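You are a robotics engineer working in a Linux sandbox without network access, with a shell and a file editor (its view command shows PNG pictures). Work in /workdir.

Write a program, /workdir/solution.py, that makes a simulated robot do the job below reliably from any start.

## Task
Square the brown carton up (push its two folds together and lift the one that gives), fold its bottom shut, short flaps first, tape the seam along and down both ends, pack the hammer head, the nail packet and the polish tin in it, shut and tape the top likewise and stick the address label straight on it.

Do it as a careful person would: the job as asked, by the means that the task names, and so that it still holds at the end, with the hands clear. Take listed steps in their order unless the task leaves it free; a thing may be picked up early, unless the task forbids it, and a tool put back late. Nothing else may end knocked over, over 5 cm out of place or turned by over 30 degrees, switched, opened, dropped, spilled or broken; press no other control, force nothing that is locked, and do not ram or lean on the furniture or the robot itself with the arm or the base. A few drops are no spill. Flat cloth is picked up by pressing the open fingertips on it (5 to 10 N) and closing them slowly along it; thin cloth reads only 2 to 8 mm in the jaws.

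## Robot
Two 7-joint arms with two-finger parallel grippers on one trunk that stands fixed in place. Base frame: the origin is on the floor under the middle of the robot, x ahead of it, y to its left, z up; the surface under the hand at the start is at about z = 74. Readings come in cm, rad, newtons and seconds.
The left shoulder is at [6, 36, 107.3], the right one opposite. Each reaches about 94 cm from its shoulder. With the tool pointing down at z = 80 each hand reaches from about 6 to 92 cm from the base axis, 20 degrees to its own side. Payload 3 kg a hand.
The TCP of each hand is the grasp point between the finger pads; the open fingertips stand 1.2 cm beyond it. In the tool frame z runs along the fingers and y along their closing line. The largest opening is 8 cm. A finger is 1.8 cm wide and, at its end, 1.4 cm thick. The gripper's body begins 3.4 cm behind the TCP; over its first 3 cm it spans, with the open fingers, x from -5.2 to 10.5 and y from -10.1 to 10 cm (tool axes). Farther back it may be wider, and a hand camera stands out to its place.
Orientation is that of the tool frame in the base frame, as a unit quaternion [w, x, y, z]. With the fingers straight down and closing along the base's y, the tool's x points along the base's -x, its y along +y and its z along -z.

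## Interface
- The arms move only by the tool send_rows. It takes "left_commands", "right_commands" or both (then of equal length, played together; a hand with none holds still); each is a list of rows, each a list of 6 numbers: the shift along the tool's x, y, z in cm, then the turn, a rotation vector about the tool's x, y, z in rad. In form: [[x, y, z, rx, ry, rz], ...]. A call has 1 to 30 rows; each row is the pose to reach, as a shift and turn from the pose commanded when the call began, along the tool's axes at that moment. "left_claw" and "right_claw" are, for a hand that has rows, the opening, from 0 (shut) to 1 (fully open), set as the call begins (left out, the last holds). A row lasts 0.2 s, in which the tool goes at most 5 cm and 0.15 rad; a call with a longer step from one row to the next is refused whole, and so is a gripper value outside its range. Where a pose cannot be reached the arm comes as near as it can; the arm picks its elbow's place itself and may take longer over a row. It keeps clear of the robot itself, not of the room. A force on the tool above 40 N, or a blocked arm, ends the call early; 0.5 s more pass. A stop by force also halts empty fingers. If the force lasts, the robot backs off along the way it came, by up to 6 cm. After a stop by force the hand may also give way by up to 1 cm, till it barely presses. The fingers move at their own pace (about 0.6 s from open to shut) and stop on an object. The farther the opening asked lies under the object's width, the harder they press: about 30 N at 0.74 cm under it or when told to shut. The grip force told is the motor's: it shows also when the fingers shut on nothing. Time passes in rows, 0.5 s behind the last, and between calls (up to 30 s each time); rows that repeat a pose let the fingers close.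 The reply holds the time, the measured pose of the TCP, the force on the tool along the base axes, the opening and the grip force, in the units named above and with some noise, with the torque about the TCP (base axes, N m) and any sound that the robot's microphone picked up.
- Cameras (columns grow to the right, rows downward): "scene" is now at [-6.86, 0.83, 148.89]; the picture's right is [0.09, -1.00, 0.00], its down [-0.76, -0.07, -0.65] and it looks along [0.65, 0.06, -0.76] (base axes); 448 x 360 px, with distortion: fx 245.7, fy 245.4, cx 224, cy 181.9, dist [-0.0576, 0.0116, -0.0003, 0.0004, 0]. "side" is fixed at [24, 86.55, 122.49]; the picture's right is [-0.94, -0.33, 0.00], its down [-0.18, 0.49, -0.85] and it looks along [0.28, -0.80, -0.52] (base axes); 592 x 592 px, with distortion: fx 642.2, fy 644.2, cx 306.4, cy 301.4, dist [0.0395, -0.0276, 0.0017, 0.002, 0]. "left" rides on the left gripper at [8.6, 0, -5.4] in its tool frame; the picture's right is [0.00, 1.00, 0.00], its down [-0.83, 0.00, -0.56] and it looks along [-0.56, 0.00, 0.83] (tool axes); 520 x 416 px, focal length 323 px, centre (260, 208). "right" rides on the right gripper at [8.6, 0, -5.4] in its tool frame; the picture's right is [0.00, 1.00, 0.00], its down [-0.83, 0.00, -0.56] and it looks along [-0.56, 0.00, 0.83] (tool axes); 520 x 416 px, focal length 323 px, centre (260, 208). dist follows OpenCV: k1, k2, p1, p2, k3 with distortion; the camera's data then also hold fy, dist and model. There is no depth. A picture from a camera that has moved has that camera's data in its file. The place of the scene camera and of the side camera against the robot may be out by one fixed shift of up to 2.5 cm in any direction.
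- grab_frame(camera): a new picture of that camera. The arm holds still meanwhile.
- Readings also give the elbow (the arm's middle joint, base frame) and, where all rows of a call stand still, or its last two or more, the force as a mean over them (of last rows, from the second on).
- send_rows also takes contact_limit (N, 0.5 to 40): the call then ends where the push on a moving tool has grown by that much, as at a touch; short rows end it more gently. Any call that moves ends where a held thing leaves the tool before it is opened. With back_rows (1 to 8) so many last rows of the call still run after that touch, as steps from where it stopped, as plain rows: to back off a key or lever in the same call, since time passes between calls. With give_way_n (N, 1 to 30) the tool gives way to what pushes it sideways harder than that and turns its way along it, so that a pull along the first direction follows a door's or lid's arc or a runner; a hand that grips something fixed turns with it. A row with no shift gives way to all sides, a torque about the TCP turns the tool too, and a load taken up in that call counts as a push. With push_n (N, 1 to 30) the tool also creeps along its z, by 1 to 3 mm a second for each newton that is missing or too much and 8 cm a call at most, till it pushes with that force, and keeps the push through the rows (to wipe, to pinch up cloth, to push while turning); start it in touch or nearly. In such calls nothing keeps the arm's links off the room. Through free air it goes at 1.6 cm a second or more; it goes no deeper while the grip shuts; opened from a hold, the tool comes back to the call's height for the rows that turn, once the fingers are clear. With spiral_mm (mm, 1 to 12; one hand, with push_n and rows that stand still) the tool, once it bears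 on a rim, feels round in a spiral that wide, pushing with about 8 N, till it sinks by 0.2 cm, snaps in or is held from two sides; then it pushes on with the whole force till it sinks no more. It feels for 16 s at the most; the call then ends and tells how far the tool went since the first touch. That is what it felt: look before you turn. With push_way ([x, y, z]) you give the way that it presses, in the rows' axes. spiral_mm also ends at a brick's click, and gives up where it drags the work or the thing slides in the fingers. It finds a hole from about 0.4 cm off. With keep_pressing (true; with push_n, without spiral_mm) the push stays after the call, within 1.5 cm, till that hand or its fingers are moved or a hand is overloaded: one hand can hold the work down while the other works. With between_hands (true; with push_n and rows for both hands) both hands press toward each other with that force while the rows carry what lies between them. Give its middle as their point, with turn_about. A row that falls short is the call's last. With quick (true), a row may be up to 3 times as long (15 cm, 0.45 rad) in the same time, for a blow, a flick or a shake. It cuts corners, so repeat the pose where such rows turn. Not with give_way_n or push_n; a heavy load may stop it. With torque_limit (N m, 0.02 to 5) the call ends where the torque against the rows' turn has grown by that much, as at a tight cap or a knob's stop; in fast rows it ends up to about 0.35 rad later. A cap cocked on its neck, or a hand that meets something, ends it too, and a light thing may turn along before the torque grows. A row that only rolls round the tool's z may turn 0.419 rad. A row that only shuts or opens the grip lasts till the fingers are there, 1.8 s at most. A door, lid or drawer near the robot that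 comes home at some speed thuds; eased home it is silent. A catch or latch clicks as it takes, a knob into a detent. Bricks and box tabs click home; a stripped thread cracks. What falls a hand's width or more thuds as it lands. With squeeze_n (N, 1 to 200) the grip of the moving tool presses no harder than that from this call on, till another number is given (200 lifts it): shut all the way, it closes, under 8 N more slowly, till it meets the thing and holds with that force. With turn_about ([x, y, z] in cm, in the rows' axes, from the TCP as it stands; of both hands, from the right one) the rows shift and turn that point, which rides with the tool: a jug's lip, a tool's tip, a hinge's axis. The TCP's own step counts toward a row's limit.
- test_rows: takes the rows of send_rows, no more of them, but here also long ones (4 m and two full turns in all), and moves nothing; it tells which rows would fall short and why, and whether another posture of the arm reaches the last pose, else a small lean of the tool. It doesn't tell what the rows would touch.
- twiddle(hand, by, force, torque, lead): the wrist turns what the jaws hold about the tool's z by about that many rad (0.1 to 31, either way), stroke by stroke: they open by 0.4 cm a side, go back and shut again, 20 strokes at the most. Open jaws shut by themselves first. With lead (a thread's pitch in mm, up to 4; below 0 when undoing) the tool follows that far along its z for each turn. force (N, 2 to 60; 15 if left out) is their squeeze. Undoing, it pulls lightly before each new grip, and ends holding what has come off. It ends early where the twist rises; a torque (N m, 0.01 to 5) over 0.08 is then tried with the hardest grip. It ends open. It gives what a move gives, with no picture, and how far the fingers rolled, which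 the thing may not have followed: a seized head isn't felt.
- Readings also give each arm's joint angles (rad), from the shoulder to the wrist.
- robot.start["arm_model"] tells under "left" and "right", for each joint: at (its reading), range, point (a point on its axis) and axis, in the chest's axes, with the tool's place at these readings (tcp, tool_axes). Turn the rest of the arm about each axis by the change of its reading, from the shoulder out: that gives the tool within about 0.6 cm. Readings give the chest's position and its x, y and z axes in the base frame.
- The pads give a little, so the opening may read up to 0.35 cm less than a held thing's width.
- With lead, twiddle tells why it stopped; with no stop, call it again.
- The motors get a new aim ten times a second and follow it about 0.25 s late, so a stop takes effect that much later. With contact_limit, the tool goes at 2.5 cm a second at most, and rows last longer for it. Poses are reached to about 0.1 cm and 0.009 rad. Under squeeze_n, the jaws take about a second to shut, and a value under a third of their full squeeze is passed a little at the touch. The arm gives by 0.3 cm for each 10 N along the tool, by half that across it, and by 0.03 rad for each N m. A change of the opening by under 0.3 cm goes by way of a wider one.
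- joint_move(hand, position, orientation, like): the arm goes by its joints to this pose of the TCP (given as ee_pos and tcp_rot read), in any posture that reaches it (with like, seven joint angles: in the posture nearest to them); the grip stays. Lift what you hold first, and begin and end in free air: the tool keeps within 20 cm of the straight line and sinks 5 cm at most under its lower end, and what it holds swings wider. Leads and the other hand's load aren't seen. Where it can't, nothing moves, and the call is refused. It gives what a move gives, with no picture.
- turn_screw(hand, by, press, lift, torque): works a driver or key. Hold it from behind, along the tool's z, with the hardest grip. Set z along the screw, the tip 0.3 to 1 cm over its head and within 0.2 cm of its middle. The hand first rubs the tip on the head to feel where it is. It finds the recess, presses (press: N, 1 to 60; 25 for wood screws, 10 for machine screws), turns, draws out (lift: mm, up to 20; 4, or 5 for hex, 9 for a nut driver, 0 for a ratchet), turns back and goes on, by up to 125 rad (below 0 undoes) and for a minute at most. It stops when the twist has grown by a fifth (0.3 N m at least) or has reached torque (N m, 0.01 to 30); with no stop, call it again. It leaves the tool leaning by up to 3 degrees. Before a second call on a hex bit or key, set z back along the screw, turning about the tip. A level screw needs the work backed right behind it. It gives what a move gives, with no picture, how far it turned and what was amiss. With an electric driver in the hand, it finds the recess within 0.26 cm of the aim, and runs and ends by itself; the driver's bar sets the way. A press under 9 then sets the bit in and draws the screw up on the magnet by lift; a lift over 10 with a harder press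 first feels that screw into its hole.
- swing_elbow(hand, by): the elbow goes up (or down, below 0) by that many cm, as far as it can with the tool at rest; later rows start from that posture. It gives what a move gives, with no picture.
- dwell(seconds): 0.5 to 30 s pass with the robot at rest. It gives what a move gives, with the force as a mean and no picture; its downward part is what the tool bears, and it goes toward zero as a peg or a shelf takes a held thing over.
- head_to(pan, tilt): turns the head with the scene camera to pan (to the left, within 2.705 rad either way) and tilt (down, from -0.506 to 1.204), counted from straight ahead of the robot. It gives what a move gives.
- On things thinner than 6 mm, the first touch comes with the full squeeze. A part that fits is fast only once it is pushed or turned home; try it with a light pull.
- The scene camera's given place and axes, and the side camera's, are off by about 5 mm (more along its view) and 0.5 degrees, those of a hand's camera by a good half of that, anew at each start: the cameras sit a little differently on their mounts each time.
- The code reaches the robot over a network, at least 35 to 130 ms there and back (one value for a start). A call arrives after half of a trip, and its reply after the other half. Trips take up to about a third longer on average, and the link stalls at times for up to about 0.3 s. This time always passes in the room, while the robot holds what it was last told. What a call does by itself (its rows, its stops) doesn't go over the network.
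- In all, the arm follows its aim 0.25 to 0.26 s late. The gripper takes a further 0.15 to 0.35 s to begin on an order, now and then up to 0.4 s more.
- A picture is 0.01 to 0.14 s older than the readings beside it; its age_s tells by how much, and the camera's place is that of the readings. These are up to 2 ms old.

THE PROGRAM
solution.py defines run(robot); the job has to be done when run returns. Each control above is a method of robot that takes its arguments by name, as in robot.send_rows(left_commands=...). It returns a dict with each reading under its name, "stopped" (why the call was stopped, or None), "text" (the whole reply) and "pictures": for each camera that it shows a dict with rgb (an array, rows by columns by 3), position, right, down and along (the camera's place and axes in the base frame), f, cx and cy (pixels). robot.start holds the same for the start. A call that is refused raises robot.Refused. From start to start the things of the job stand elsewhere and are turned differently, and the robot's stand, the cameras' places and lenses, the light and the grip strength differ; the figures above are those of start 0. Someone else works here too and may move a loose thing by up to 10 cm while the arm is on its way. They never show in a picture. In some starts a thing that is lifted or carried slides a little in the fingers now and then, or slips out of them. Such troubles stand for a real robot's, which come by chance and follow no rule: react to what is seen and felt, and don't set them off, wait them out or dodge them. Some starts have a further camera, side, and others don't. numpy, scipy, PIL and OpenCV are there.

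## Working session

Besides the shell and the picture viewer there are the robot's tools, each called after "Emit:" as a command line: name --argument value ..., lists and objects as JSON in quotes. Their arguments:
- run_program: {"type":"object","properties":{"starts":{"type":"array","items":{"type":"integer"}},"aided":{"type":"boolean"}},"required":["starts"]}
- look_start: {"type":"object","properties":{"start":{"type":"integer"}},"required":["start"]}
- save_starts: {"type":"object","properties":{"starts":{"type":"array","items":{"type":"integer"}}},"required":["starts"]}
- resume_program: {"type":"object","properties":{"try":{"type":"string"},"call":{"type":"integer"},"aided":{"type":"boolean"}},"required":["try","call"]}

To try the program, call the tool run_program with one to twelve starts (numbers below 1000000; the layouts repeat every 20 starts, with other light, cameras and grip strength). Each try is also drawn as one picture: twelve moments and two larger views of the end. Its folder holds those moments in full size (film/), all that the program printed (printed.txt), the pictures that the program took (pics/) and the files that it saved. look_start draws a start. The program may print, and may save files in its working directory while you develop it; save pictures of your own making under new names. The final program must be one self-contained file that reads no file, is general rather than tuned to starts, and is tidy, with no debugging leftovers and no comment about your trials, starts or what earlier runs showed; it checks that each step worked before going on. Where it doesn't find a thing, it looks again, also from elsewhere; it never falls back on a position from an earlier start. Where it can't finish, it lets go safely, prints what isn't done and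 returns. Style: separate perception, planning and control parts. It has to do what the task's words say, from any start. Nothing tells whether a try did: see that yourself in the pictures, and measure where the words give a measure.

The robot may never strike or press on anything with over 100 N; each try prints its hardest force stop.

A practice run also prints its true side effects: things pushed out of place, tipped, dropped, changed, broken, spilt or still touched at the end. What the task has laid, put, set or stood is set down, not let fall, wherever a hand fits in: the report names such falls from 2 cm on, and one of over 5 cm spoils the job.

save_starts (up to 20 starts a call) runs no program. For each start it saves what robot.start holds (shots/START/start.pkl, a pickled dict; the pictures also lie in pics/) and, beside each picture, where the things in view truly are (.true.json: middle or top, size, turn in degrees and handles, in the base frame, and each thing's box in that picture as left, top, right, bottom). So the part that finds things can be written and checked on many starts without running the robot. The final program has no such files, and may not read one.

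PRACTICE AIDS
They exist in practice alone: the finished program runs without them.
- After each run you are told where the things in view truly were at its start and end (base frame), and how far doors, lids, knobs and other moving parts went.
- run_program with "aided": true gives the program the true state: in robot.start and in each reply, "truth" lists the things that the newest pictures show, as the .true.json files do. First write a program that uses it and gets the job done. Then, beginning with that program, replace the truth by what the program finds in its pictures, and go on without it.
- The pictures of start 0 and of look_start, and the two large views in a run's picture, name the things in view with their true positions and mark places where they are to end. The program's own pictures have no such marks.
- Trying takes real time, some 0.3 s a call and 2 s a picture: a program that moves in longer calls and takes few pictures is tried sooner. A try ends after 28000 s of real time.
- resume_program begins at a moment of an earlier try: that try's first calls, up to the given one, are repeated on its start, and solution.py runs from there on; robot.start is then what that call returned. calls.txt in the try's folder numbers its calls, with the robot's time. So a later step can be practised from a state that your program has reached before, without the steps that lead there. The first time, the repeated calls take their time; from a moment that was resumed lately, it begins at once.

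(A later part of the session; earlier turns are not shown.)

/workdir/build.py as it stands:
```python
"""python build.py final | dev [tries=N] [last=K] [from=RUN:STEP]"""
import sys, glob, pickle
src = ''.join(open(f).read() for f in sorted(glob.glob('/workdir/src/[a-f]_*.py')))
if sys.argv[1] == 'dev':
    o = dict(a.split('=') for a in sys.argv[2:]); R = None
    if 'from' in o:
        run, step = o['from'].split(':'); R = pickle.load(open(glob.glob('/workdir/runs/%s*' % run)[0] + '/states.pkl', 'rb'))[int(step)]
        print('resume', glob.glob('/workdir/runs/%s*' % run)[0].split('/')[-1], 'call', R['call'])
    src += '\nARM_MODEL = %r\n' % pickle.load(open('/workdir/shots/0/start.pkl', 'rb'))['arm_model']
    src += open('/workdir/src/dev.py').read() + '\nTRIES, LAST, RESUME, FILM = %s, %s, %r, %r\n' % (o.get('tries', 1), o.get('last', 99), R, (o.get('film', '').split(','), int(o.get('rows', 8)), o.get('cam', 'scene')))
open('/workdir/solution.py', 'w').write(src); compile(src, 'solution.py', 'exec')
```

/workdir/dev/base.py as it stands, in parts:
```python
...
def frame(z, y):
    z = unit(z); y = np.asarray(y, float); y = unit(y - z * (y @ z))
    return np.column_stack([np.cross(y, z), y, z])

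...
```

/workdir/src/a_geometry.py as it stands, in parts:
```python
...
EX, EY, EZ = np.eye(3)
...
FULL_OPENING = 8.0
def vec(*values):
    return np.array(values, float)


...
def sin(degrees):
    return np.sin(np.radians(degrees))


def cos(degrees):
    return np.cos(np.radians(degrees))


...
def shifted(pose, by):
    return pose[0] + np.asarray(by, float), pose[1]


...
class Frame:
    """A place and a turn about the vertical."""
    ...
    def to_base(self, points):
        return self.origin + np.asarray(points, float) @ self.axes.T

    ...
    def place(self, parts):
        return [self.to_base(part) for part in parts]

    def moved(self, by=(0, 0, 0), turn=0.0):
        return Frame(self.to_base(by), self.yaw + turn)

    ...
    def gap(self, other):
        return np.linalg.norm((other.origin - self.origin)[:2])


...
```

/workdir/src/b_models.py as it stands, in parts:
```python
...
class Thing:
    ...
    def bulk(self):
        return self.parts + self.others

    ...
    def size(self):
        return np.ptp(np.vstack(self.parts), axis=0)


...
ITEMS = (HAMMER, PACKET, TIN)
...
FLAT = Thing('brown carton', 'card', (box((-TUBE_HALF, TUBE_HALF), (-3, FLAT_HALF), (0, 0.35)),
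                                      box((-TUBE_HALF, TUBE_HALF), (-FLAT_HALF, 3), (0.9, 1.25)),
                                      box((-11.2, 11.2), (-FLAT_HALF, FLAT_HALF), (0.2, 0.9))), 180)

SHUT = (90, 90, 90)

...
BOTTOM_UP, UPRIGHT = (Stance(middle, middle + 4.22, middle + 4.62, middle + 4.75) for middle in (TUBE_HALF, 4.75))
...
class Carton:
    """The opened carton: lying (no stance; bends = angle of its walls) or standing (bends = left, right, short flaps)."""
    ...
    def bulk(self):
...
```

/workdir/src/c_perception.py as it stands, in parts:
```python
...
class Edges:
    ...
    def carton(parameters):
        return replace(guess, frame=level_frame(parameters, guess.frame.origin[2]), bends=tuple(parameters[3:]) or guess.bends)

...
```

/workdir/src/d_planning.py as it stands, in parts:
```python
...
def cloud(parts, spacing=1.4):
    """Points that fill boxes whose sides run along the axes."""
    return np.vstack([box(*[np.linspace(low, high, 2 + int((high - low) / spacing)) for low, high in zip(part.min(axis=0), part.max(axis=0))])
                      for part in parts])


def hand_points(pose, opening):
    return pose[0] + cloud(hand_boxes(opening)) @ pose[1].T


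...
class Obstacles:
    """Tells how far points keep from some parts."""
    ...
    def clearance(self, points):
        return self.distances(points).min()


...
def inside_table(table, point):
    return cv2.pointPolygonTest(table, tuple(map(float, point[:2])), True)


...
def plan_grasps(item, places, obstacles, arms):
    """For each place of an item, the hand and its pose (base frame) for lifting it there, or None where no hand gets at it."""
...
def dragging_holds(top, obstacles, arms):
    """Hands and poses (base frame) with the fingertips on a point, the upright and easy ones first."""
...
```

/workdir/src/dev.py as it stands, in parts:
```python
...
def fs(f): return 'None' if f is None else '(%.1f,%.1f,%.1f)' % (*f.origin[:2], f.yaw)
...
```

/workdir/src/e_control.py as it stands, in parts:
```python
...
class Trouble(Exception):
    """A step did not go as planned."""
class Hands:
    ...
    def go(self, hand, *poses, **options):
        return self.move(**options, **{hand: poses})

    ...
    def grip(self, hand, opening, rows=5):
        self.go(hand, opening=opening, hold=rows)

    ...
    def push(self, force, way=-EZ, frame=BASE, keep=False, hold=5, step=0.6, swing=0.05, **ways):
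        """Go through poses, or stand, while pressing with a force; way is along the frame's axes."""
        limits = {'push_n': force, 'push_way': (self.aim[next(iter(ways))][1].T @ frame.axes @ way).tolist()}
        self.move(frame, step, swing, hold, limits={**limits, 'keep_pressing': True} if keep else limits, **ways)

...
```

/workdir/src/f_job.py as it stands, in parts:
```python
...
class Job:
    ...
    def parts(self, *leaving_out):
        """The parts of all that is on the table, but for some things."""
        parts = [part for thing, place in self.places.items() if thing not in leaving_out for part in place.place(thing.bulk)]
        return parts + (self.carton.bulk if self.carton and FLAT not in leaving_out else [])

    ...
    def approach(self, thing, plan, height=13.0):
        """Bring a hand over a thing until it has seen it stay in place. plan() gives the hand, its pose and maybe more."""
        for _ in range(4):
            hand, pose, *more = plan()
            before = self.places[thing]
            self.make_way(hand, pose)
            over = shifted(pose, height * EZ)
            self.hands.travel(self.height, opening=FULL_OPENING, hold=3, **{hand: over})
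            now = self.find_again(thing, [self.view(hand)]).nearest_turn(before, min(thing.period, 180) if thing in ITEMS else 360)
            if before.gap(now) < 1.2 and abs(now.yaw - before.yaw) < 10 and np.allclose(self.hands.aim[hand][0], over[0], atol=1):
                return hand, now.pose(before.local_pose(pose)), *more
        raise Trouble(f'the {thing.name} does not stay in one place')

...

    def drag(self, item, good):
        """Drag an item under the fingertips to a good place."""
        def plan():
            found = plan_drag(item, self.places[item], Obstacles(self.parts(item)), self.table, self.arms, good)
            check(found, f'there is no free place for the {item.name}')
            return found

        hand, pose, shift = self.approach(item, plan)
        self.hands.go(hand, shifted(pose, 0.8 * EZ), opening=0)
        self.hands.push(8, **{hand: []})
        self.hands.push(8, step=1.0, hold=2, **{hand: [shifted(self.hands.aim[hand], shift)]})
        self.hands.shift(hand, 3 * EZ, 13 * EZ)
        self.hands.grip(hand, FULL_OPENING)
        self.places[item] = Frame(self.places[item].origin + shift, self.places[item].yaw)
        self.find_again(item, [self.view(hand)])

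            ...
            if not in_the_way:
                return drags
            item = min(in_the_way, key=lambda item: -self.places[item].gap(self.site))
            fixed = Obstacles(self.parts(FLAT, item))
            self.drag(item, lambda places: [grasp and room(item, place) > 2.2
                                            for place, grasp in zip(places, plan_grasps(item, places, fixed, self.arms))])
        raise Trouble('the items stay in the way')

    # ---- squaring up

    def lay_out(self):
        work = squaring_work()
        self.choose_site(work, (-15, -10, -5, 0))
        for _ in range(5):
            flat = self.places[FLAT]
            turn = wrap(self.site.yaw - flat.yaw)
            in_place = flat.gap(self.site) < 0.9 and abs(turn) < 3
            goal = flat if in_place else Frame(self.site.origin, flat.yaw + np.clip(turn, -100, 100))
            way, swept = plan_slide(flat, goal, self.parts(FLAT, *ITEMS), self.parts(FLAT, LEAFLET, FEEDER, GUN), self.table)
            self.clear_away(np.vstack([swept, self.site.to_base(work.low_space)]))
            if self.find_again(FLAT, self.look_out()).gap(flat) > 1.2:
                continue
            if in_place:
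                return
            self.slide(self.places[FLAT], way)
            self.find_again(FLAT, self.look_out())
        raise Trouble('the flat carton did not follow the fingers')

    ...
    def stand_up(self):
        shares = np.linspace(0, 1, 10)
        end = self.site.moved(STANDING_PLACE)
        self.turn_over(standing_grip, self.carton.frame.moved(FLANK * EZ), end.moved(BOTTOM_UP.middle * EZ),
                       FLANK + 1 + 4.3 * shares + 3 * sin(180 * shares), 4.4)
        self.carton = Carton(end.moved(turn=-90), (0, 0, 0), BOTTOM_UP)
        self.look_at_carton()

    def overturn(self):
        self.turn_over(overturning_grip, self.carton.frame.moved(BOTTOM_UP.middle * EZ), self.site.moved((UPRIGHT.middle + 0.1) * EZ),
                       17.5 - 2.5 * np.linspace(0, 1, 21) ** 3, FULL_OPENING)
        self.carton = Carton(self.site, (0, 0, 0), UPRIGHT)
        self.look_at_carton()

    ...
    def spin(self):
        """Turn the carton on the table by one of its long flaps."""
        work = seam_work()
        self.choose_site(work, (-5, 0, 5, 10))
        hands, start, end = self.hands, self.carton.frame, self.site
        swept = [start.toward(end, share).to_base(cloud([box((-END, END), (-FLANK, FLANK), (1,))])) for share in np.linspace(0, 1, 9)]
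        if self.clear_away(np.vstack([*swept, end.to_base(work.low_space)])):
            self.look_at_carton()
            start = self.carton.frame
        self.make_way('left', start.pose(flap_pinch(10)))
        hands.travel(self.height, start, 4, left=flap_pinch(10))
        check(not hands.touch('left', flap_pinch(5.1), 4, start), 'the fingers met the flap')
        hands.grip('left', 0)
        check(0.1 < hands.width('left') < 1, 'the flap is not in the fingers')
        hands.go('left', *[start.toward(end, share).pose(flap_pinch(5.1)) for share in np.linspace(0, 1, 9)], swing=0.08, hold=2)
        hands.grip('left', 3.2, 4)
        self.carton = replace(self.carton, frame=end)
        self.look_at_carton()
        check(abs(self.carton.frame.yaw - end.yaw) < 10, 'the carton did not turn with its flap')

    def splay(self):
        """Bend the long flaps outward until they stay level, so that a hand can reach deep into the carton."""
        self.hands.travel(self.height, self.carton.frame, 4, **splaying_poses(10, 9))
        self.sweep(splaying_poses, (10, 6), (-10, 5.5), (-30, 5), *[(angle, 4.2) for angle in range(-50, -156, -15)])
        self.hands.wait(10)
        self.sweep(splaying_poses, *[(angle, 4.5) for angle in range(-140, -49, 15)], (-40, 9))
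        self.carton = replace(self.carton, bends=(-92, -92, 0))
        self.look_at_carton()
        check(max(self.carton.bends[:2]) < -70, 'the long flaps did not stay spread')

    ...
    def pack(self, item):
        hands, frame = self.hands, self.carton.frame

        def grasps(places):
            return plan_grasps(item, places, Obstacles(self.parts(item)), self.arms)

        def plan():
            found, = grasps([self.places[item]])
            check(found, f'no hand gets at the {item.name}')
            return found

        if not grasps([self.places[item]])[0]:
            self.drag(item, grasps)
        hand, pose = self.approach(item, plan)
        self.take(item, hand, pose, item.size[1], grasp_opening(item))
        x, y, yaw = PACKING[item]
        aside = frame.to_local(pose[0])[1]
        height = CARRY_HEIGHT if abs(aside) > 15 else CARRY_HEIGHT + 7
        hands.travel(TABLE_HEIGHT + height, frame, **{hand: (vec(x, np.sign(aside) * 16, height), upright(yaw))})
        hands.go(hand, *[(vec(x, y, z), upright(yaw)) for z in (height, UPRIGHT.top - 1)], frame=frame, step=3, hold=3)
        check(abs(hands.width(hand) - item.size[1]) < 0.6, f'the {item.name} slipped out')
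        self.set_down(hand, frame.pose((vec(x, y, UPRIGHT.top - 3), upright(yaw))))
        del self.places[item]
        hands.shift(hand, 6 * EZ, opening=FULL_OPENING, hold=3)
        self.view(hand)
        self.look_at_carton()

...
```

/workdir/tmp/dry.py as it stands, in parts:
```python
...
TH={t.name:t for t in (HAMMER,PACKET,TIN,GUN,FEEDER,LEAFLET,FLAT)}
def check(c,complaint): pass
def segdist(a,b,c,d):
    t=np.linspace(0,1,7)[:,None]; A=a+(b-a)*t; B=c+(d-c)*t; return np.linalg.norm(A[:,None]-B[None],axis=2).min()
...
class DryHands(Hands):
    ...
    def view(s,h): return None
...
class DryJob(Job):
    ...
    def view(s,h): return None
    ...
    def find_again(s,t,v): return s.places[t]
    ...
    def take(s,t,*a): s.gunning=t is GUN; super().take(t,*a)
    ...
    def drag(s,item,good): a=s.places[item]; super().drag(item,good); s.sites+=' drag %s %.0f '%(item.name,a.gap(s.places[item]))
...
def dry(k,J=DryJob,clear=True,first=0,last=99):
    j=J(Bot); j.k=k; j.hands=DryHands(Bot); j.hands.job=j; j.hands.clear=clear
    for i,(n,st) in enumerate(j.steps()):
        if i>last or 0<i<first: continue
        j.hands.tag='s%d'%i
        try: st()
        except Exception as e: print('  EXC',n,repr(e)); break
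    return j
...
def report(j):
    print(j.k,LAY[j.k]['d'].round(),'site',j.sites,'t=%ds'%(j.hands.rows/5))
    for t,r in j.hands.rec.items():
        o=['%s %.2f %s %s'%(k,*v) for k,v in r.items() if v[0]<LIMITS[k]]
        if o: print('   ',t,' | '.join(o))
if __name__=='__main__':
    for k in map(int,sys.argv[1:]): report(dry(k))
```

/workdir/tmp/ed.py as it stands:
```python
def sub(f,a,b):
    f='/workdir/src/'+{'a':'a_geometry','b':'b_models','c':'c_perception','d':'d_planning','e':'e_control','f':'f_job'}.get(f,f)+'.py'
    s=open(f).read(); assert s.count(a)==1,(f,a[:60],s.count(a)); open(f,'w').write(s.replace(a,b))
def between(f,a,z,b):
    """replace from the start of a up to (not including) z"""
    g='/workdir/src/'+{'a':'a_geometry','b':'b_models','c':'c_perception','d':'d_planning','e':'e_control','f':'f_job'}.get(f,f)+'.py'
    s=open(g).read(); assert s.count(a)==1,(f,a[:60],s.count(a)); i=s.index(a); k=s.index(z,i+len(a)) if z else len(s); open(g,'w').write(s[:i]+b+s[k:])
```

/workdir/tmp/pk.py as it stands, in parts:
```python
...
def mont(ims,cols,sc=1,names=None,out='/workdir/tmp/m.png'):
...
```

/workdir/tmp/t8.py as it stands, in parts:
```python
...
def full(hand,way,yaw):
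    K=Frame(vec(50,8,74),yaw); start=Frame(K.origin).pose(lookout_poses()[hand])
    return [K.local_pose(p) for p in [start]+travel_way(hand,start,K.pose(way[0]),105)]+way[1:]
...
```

```bash
cd /workdir && cat > tmp/dbg_drag.py <<'EOF'
import sys
exec(open('/workdir/tmp/dry.py').read().split("if __name__")[0])
_pd=plan_drag
def plan_drag(item,place,obstacles,table,arms,good):
    r=_pd(item,place,obstacles,table,arms,good)
    if r is None:
        def room(points, shift):
            return min(obstacles.clearance(points + step) for step in np.linspace(0, 1, 2 + int(np.linalg.norm(shift) / 2))[:, None] * shift)
        body, top = place.to_base(cloud(item.parts)), place.to_base((0, 0, item.size[2]))
        needed, holds = min(obstacles.clearance(body), 1.0) - 0.05, dragging_holds(top, obstacles, arms)
        shifts = [distance * vec(cos(heading), sin(heading), 0) for distance in range(3, 27, 2) for heading in range(0, 360, 15)]
        s1 = [shift for shift in shifts if inside_table(table, top + shift) > 5 and room(body, shift) > needed]
        g=list(itertools.compress(s1,good([Frame(place.origin + shift, place.yaw) for shift in s1])))
        print(item.name,fs(place),'needed',needed,'holds',len(holds),[round(obstacles.clearance(hand_points(p,0)),1) for h,p in holds],'shifts',len(s1),'good',len(g))
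        im=np.full((900,700,3),255,np.uint8); px=lambda p:(np.column_stack([(75-p[:,1])*7,(100-p[:,0])*7])).astype(np.int32)
        im=np.full((560,900,3),255,np.uint8)
        cv2.polylines(im,[px(table[:,0])],True,(0,0,0))
        j=sys._getframe(2).f_locals['self']
        for p in j.parts(): cv2.polylines(im,[cv2.convexHull(px(p))],True,(200,0,0))
        sp=sys._getframe(4).f_locals
        for f in range(1,8):
            l=sys._getframe(f).f_locals
            if 'space' in l:
                for q in px(l['space']): im[min(max(q[1],0),559),min(max(q[0],0),899)]=(0,150,255)
        for s in s1: cv2.circle(im,tuple(map(int,px((top+s)[None])[0])),2,(150,150,150),-1)
        for s in g: cv2.circle(im,tuple(map(int,px((top+s)[None])[0])),3,(0,180,0),-1)
        IM.append(im)
    return r
IM=[]
for k in map(int,sys.argv[1:]): dry(k,clear=False)
mont([i[...,::-1] for i in IM],2,0.9)
EOF
time python tmp/dbg_drag.py 7 8 10 18
```

```text
nail packet (41.5,25.5,-142.0) needed 0.95 holds 54 [np.float64(0.1), np.float64(-1.3), np.float64(-1.4), np.float64(-0.9), np.float64(-0.9), np.float64(-0.7), np.float64(-1.4), np.float64(-0.7), np.float64(-1.3), np.float64(-0.7), np.float64(0.3), np.float64(-1.1), np.float64(-1.2), np.float64(-1.4), np.float64(-0.5), np.float64(-1.4), np.float64(-0.1), np.float64(-0.2), np.float64(-0.7), np.float64(-1.4), np.float64(0.1), np.float64(0.1), np.float64(-0.9), np.float64(-1.4), np.float64(-0.7), np.float64(-1.3), np.float64(0.1), np.float64(-1.3), np.float64(-0.9), np.float64(-1.9), np.float64(-1.1), np.float64(-1.5), np.float64(-0.2), np.float64(-0.1), np.float64(-1.2), np.float64(-0.1), np.float64(-0.6), np.float64(-0.1), np.float64(-0.1), np.float64(-0.2), np.float64(-0.1), np.float64(0.3), np.float64(-0.2), np.float64(-1.2), np.float64(-1.5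), np.float64(-0.1), np.float64(-1.5), np.float64(-1.9), np.float64(-0.2), np.float64(-1.1), np.float64(0.4), np.float64(-0.2), np.float64(-1.1), np.float64(-2.1)] shifts 116 good 28
  EXC pack the nail packet TypeError('cannot unpack non-iterable NoneType object')
nail packet (47.7,34.7,12.0) needed 0.95 holds 37 [np.float64(3.2), np.float64(3.7), np.float64(3.7), np.float64(3.8), np.float64(4.4), np.float64(5.0), np.float64(3.3), np.float64(2.8), np.float64(3.2), np.float64(3.9), np.float64(3.8), np.float64(4.4), np.float64(3.9), np.float64(3.8), np.float64(4.1), np.float64(4.2), np.float64(3.2), np.float64(3.9), np.float64(2.3), np.float64(2.9), np.float64(2.9), np.float64(3.4), np.float64(5.5), np.float64(4.9), np.float64(2.3), np.float64(4.3), np.float64(3.7), np.float64(4.6), np.float64(4.3), np.float64(3.7), np.float64(5.5), np.float64(4.3), np.float64(2.9), np.float64(4.3), np.float64(4.6), np.float64(3.6), np.float64(3.9)] shifts 87 good 0
  EXC lay the flat carton in a free place TypeError('cannot unpack non-iterable NoneType object')
hammer head (55.9,28.2,-169.0) needed 0.95 holds 39 [np.float64(4.8), np.float64(4.9), np.float64(5.1), np.float64(5.3), np.float64(4.8), np.float64(4.8), np.float64(4.8), np.float64(4.9), np.float64(5.1), np.float64(5.0), np.float64(5.2), np.float64(5.8), np.float64(4.7), np.float64(4.1), np.float64(4.1), np.float64(4.8), np.float64(4.9), np.float64(5.0), np.float64(4.5), np.float64(5.3), np.float64(4.9), np.float64(4.6), np.float64(4.6), np.float64(4.6), np.float64(3.3), np.float64(3.3), np.float64(4.1), np.float64(4.8), np.float64(4.3), np.float64(3.3), np.float64(4.9), np.float64(4.6), np.float64(5.2), np.float64(4.8), np.float64(4.1), np.float64(5.0), np.float64(4.6), np.float64(4.6), np.float64(4.5)] shifts 50 good 0
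  EXC lay the flat carton in a free place TypeError('cannot unpack non-iterable NoneType object')
nail packet (48.8,36.8,-11.0) needed 0.95 holds 33 [np.float64(3.1), np.float64(3.1), np.float64(3.0), np.float64(3.5), np.float64(2.9), np.float64(3.1), np.float64(2.9), np.float64(3.0), np.float64(2.9), np.float64(2.9), np.float64(4.0), np.float64(3.5), np.float64(3.2), np.float64(3.1), np.float64(2.5), np.float64(2.4), np.float64(3.5), np.float64(3.8), np.float64(3.0), np.float64(2.9), np.float64(2.9), np.float64(2.3), np.float64(2.3), np.float64(3.3), np.float64(2.8), np.float64(3.2), np.float64(3.1), np.float64(2.8), np.float64(2.5), np.float64(3.0), np.float64(3.0), np.float64(3.1), np.float64(3.1)] shifts 56 good 0
  EXC lay the flat carton in a free place TypeError('cannot unpack non-iterable NoneType object')
real	1m31.470s
user	1m54.383s
sys	0m1.543s
```

View /workdir/tmp/m.png

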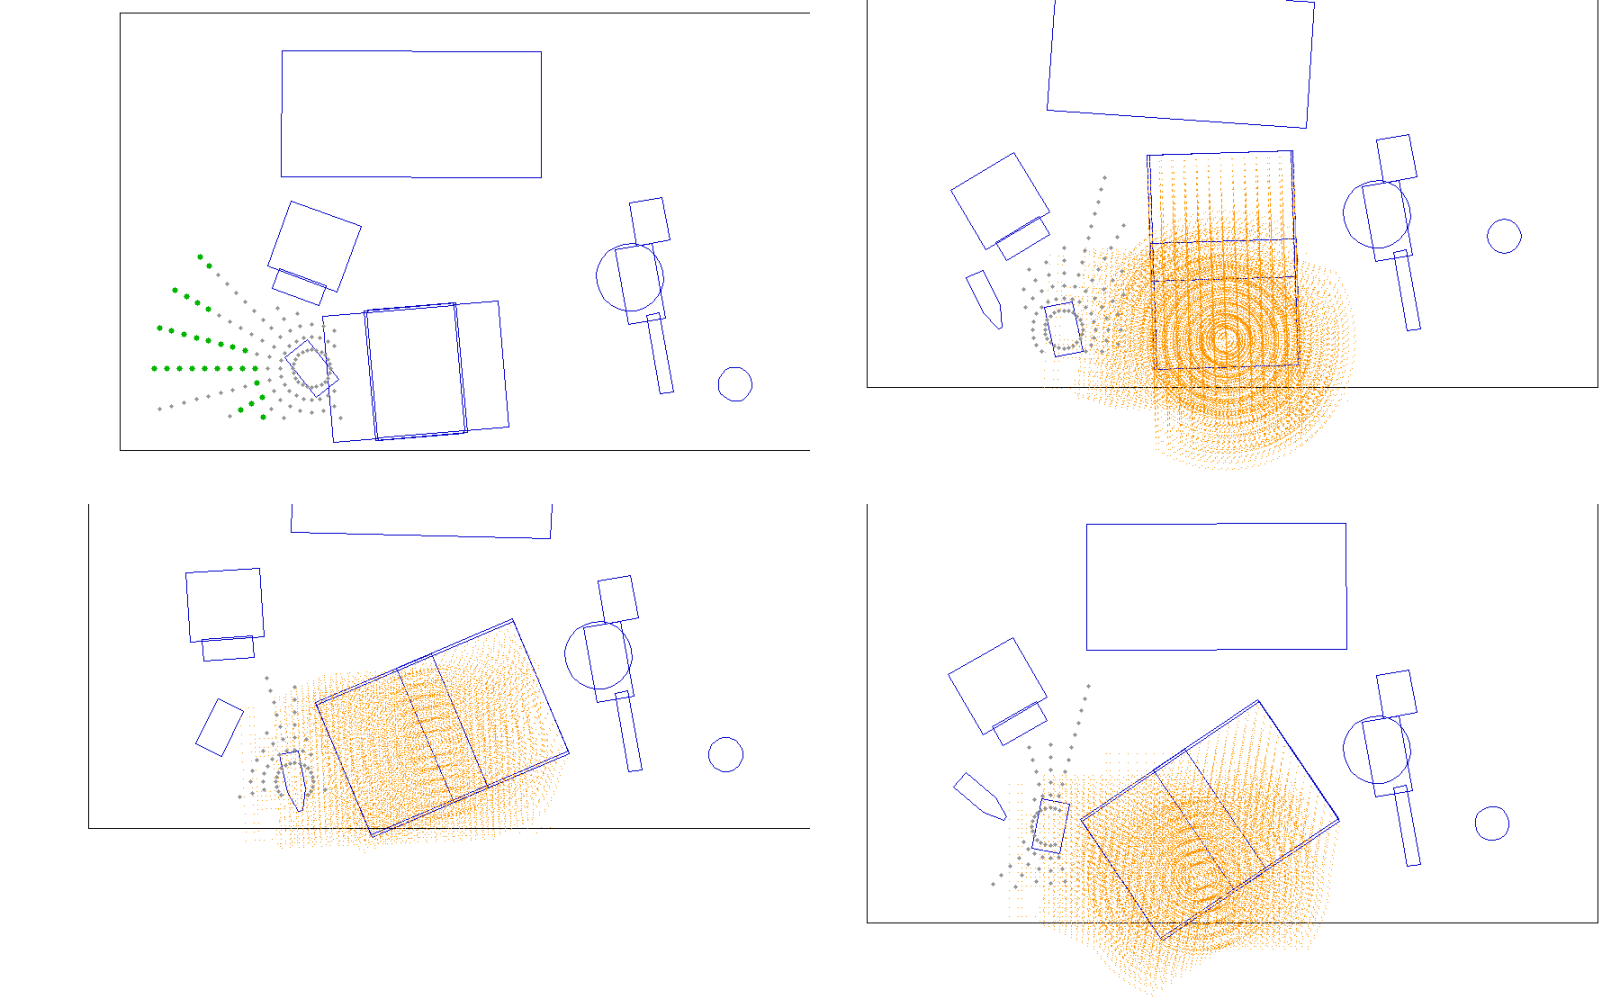

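```bash
cd /workdir && cp -r src bak/src_053 && python - <<'EOF'
exec(open('/workdir/tmp/ed.py').read())
between('f','    def drag(self, item, good):','    # ---- squaring up','''    def drag(self, item, plan):
        """Drag an item under the fingertips; plan() gives the hand, its pose and the shift."""
        hand, pose, shift = self.approach(item, plan)
        self.hands.go(hand, shifted(pose, 0.8 * EZ), opening=0)
        self.hands.push(8, **{hand: []})
        self.hands.push(8, step=1.0, hold=2, **{hand: [shifted(self.hands.aim[hand], shift)]})
        self.hands.shift(hand, 3 * EZ, 13 * EZ)
        self.hands.grip(hand, FULL_OPENING)
        self.places[item] = Frame(self.places[item].origin + shift, self.places[item].yaw)
        self.find_again(item, [self.view(hand)])

    def clear_away(self, items, space, bulk):
        """Drag items out of a space (points), to where a hand can lift them beside some bulk. Returns whether any needed it."""
        def good(item, places, room, *ignored):
            grasps = plan_grasps(item, places, Obstacles(self.parts(FLAT, item, *ignored) + bulk), self.arms)
            return [grasp and Obstacles(place.place(item.parts)).clearance(space) > room for place, grasp in zip(places, grasps)]

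        def plan(item, *ignored):
            return plan_drag(item, self.places[item], Obstacles(self.parts(item, *ignored)), self.table, self.arms,
                             lambda places: good(item, places, 2.2, *ignored))

        for drags in range(6):
            misplaced = [item for item in items if not good(item, [self.places[item]], 1.0)[0]]
            if not misplaced:
                return drags > 0
            item = max(misplaced, key=lambda item: self.places[item].gap(self.site))
            if not plan(item):
                past_others = plan(item, *ITEMS)
                check(past_others, f'there is no free place for the {item.name}')
                lane = np.vstack([self.places[item].to_base(1.5 * cloud(item.parts)) + share * past_others[2] for share in np.linspace(0, 1, 9)])
                self.clear_away([other for other in items if other is not item], np.vstack([space, lane]), bulk)
            self.drag(item, lambda: plan(item))
        raise Trouble('the items stay in the way')

''')
sub('f','''            hand, pose, *more = plan()
''','''            planned = plan()
            check(planned, f'no hand gets at the {thing.name}')
            hand, pose, *more = planned
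''')
sub('f',"self.clear_away(np.vstack([swept, self.site.to_base(work.low_space)]))","self.clear_away(ITEMS, np.vstack([swept, self.site.to_base(work.low_space)]), [])")
sub('f',"if self.clear_away(np.vstack([*swept, end.to_base(work.low_space)])):","if self.clear_away(ITEMS, np.vstack([*swept, end.to_base(work.low_space)]), Carton(end, SPREAD, UPRIGHT).bulk):")
sub('f',"bends=(-92, -92, 0))","bends=SPREAD)")
sub('b',"SHUT = (90, 90, 90)","OPEN, SPREAD, SHUT = (0, 0, 0), (-92, -92, 0), (90, 90, 90)")
sub('f',"Carton(end.moved(turn=-90), (0, 0, 0), BOTTOM_UP)","Carton(end.moved(turn=-90), OPEN, BOTTOM_UP)")
sub('f',"Carton(self.site, (0, 0, 0), UPRIGHT)","Carton(self.site, OPEN, UPRIGHT)")
between('f','''        def grasps(places):
''','''        self.take(item, hand''','''        def plan():
            return plan_grasps(item, [self.places[item]], Obstacles(self.parts(item)), self.arms)[0]

        if not plan():
            self.clear_away([other for other in ITEMS if other in self.places], frame.origin[None], self.carton.bulk)
        hand, pose = self.approach(item, plan)
''')
s=open('/workdir/tmp/dry.py').read()
s=s.replace("def check(c,complaint): pass","def check(c,complaint):\n    if not c and ('free place' in complaint or 'gets at' in complaint): raise Trouble(complaint)")
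s=s.replace("for k in map(int,sys.argv[1:]): report(dry(k))","for k in map(int,sys.argv[1:]): report(dry(k)); sys.stdout.flush()")
open('/workdir/tmp/dry.py','w').write(s)
EOF
export OMP_NUM_THREADS=1 OPENBLAS_NUM_THREADS=1; (python tmp/dry.py 7 8 > tmp/dry_a.txt 2>&1 &) ; python tmp/dry.py 10 18 > tmp/dry_b.txt 2>&1; sleep 20; cat tmp/dry_a.txt tmp/dry_b.txt
```

```text
7 [ -5. -10.] site (39.0,0.0,2.5)(41.0,9.0,5.0) drag nail packet 9  t=846s
    s2 L 0.08 j4+ look_out:3
    s3 L 0.08 j4+ turn_over:3 | R 0.04 j4+ turn_over:3 | fixed 0.50 r turn_over:12
    s6 L 0.05 j4+ tape_seam:6 | R -0.02 j5+ tape_near_end:3 | hands 0.94  tape_seam:6
    s11 R -0.42 j1+ pack:14
    s13 L 0.11 j4+ tape_seam:6 | hands 0.94  tape_seam:6 | R 0.05 j4+ tape_near_end:3
    s14 fixed -0.10 l label:7 | links -1.11 l label:6 | L -0.18 j4+ label:20
8 [5. 0.] site (48.0,15.0,-2.5) drag hammer head 5  drag nail packet 9 (55.0,13.0,2.5) t=847s
    s2 L 0.08 j7+ square_up:14
    s6 hands 0.94  tape_seam:6
    s9 fixed 0.98 l take:2
    s13 hands 0.94  tape_seam:6
    s14 fixed -0.10 l label:7 | links -1.11 l label:6
10 [15. -5.] site (58.0,14.0,2.5) drag nail packet 9  drag hammer head 13 (60.0,12.0,0.0) t=838s
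    s6 hands 0.94  tape_seam:6
    s10 links -0.30 l take:3
    s13 hands 0.94  tape_seam:6
    s14 fixed -0.10 l label:7 | links -1.11 l label:6
18 [0. 0.] site (45.0,21.0,0.0) drag hammer head 3  drag nail packet 15 (54.0,14.0,2.5) t=841s
    s6 hands 0.94  tape_seam:6
    s9 fixed 0.58 l take:2
    s13 hands 0.94  tape_seam:6
    s14 fixed -0.10 l label:7 | links -1.11 l label:6
```

```bash
cd /workdir && python build.py dev tries=4
```

```text
(no output)
```

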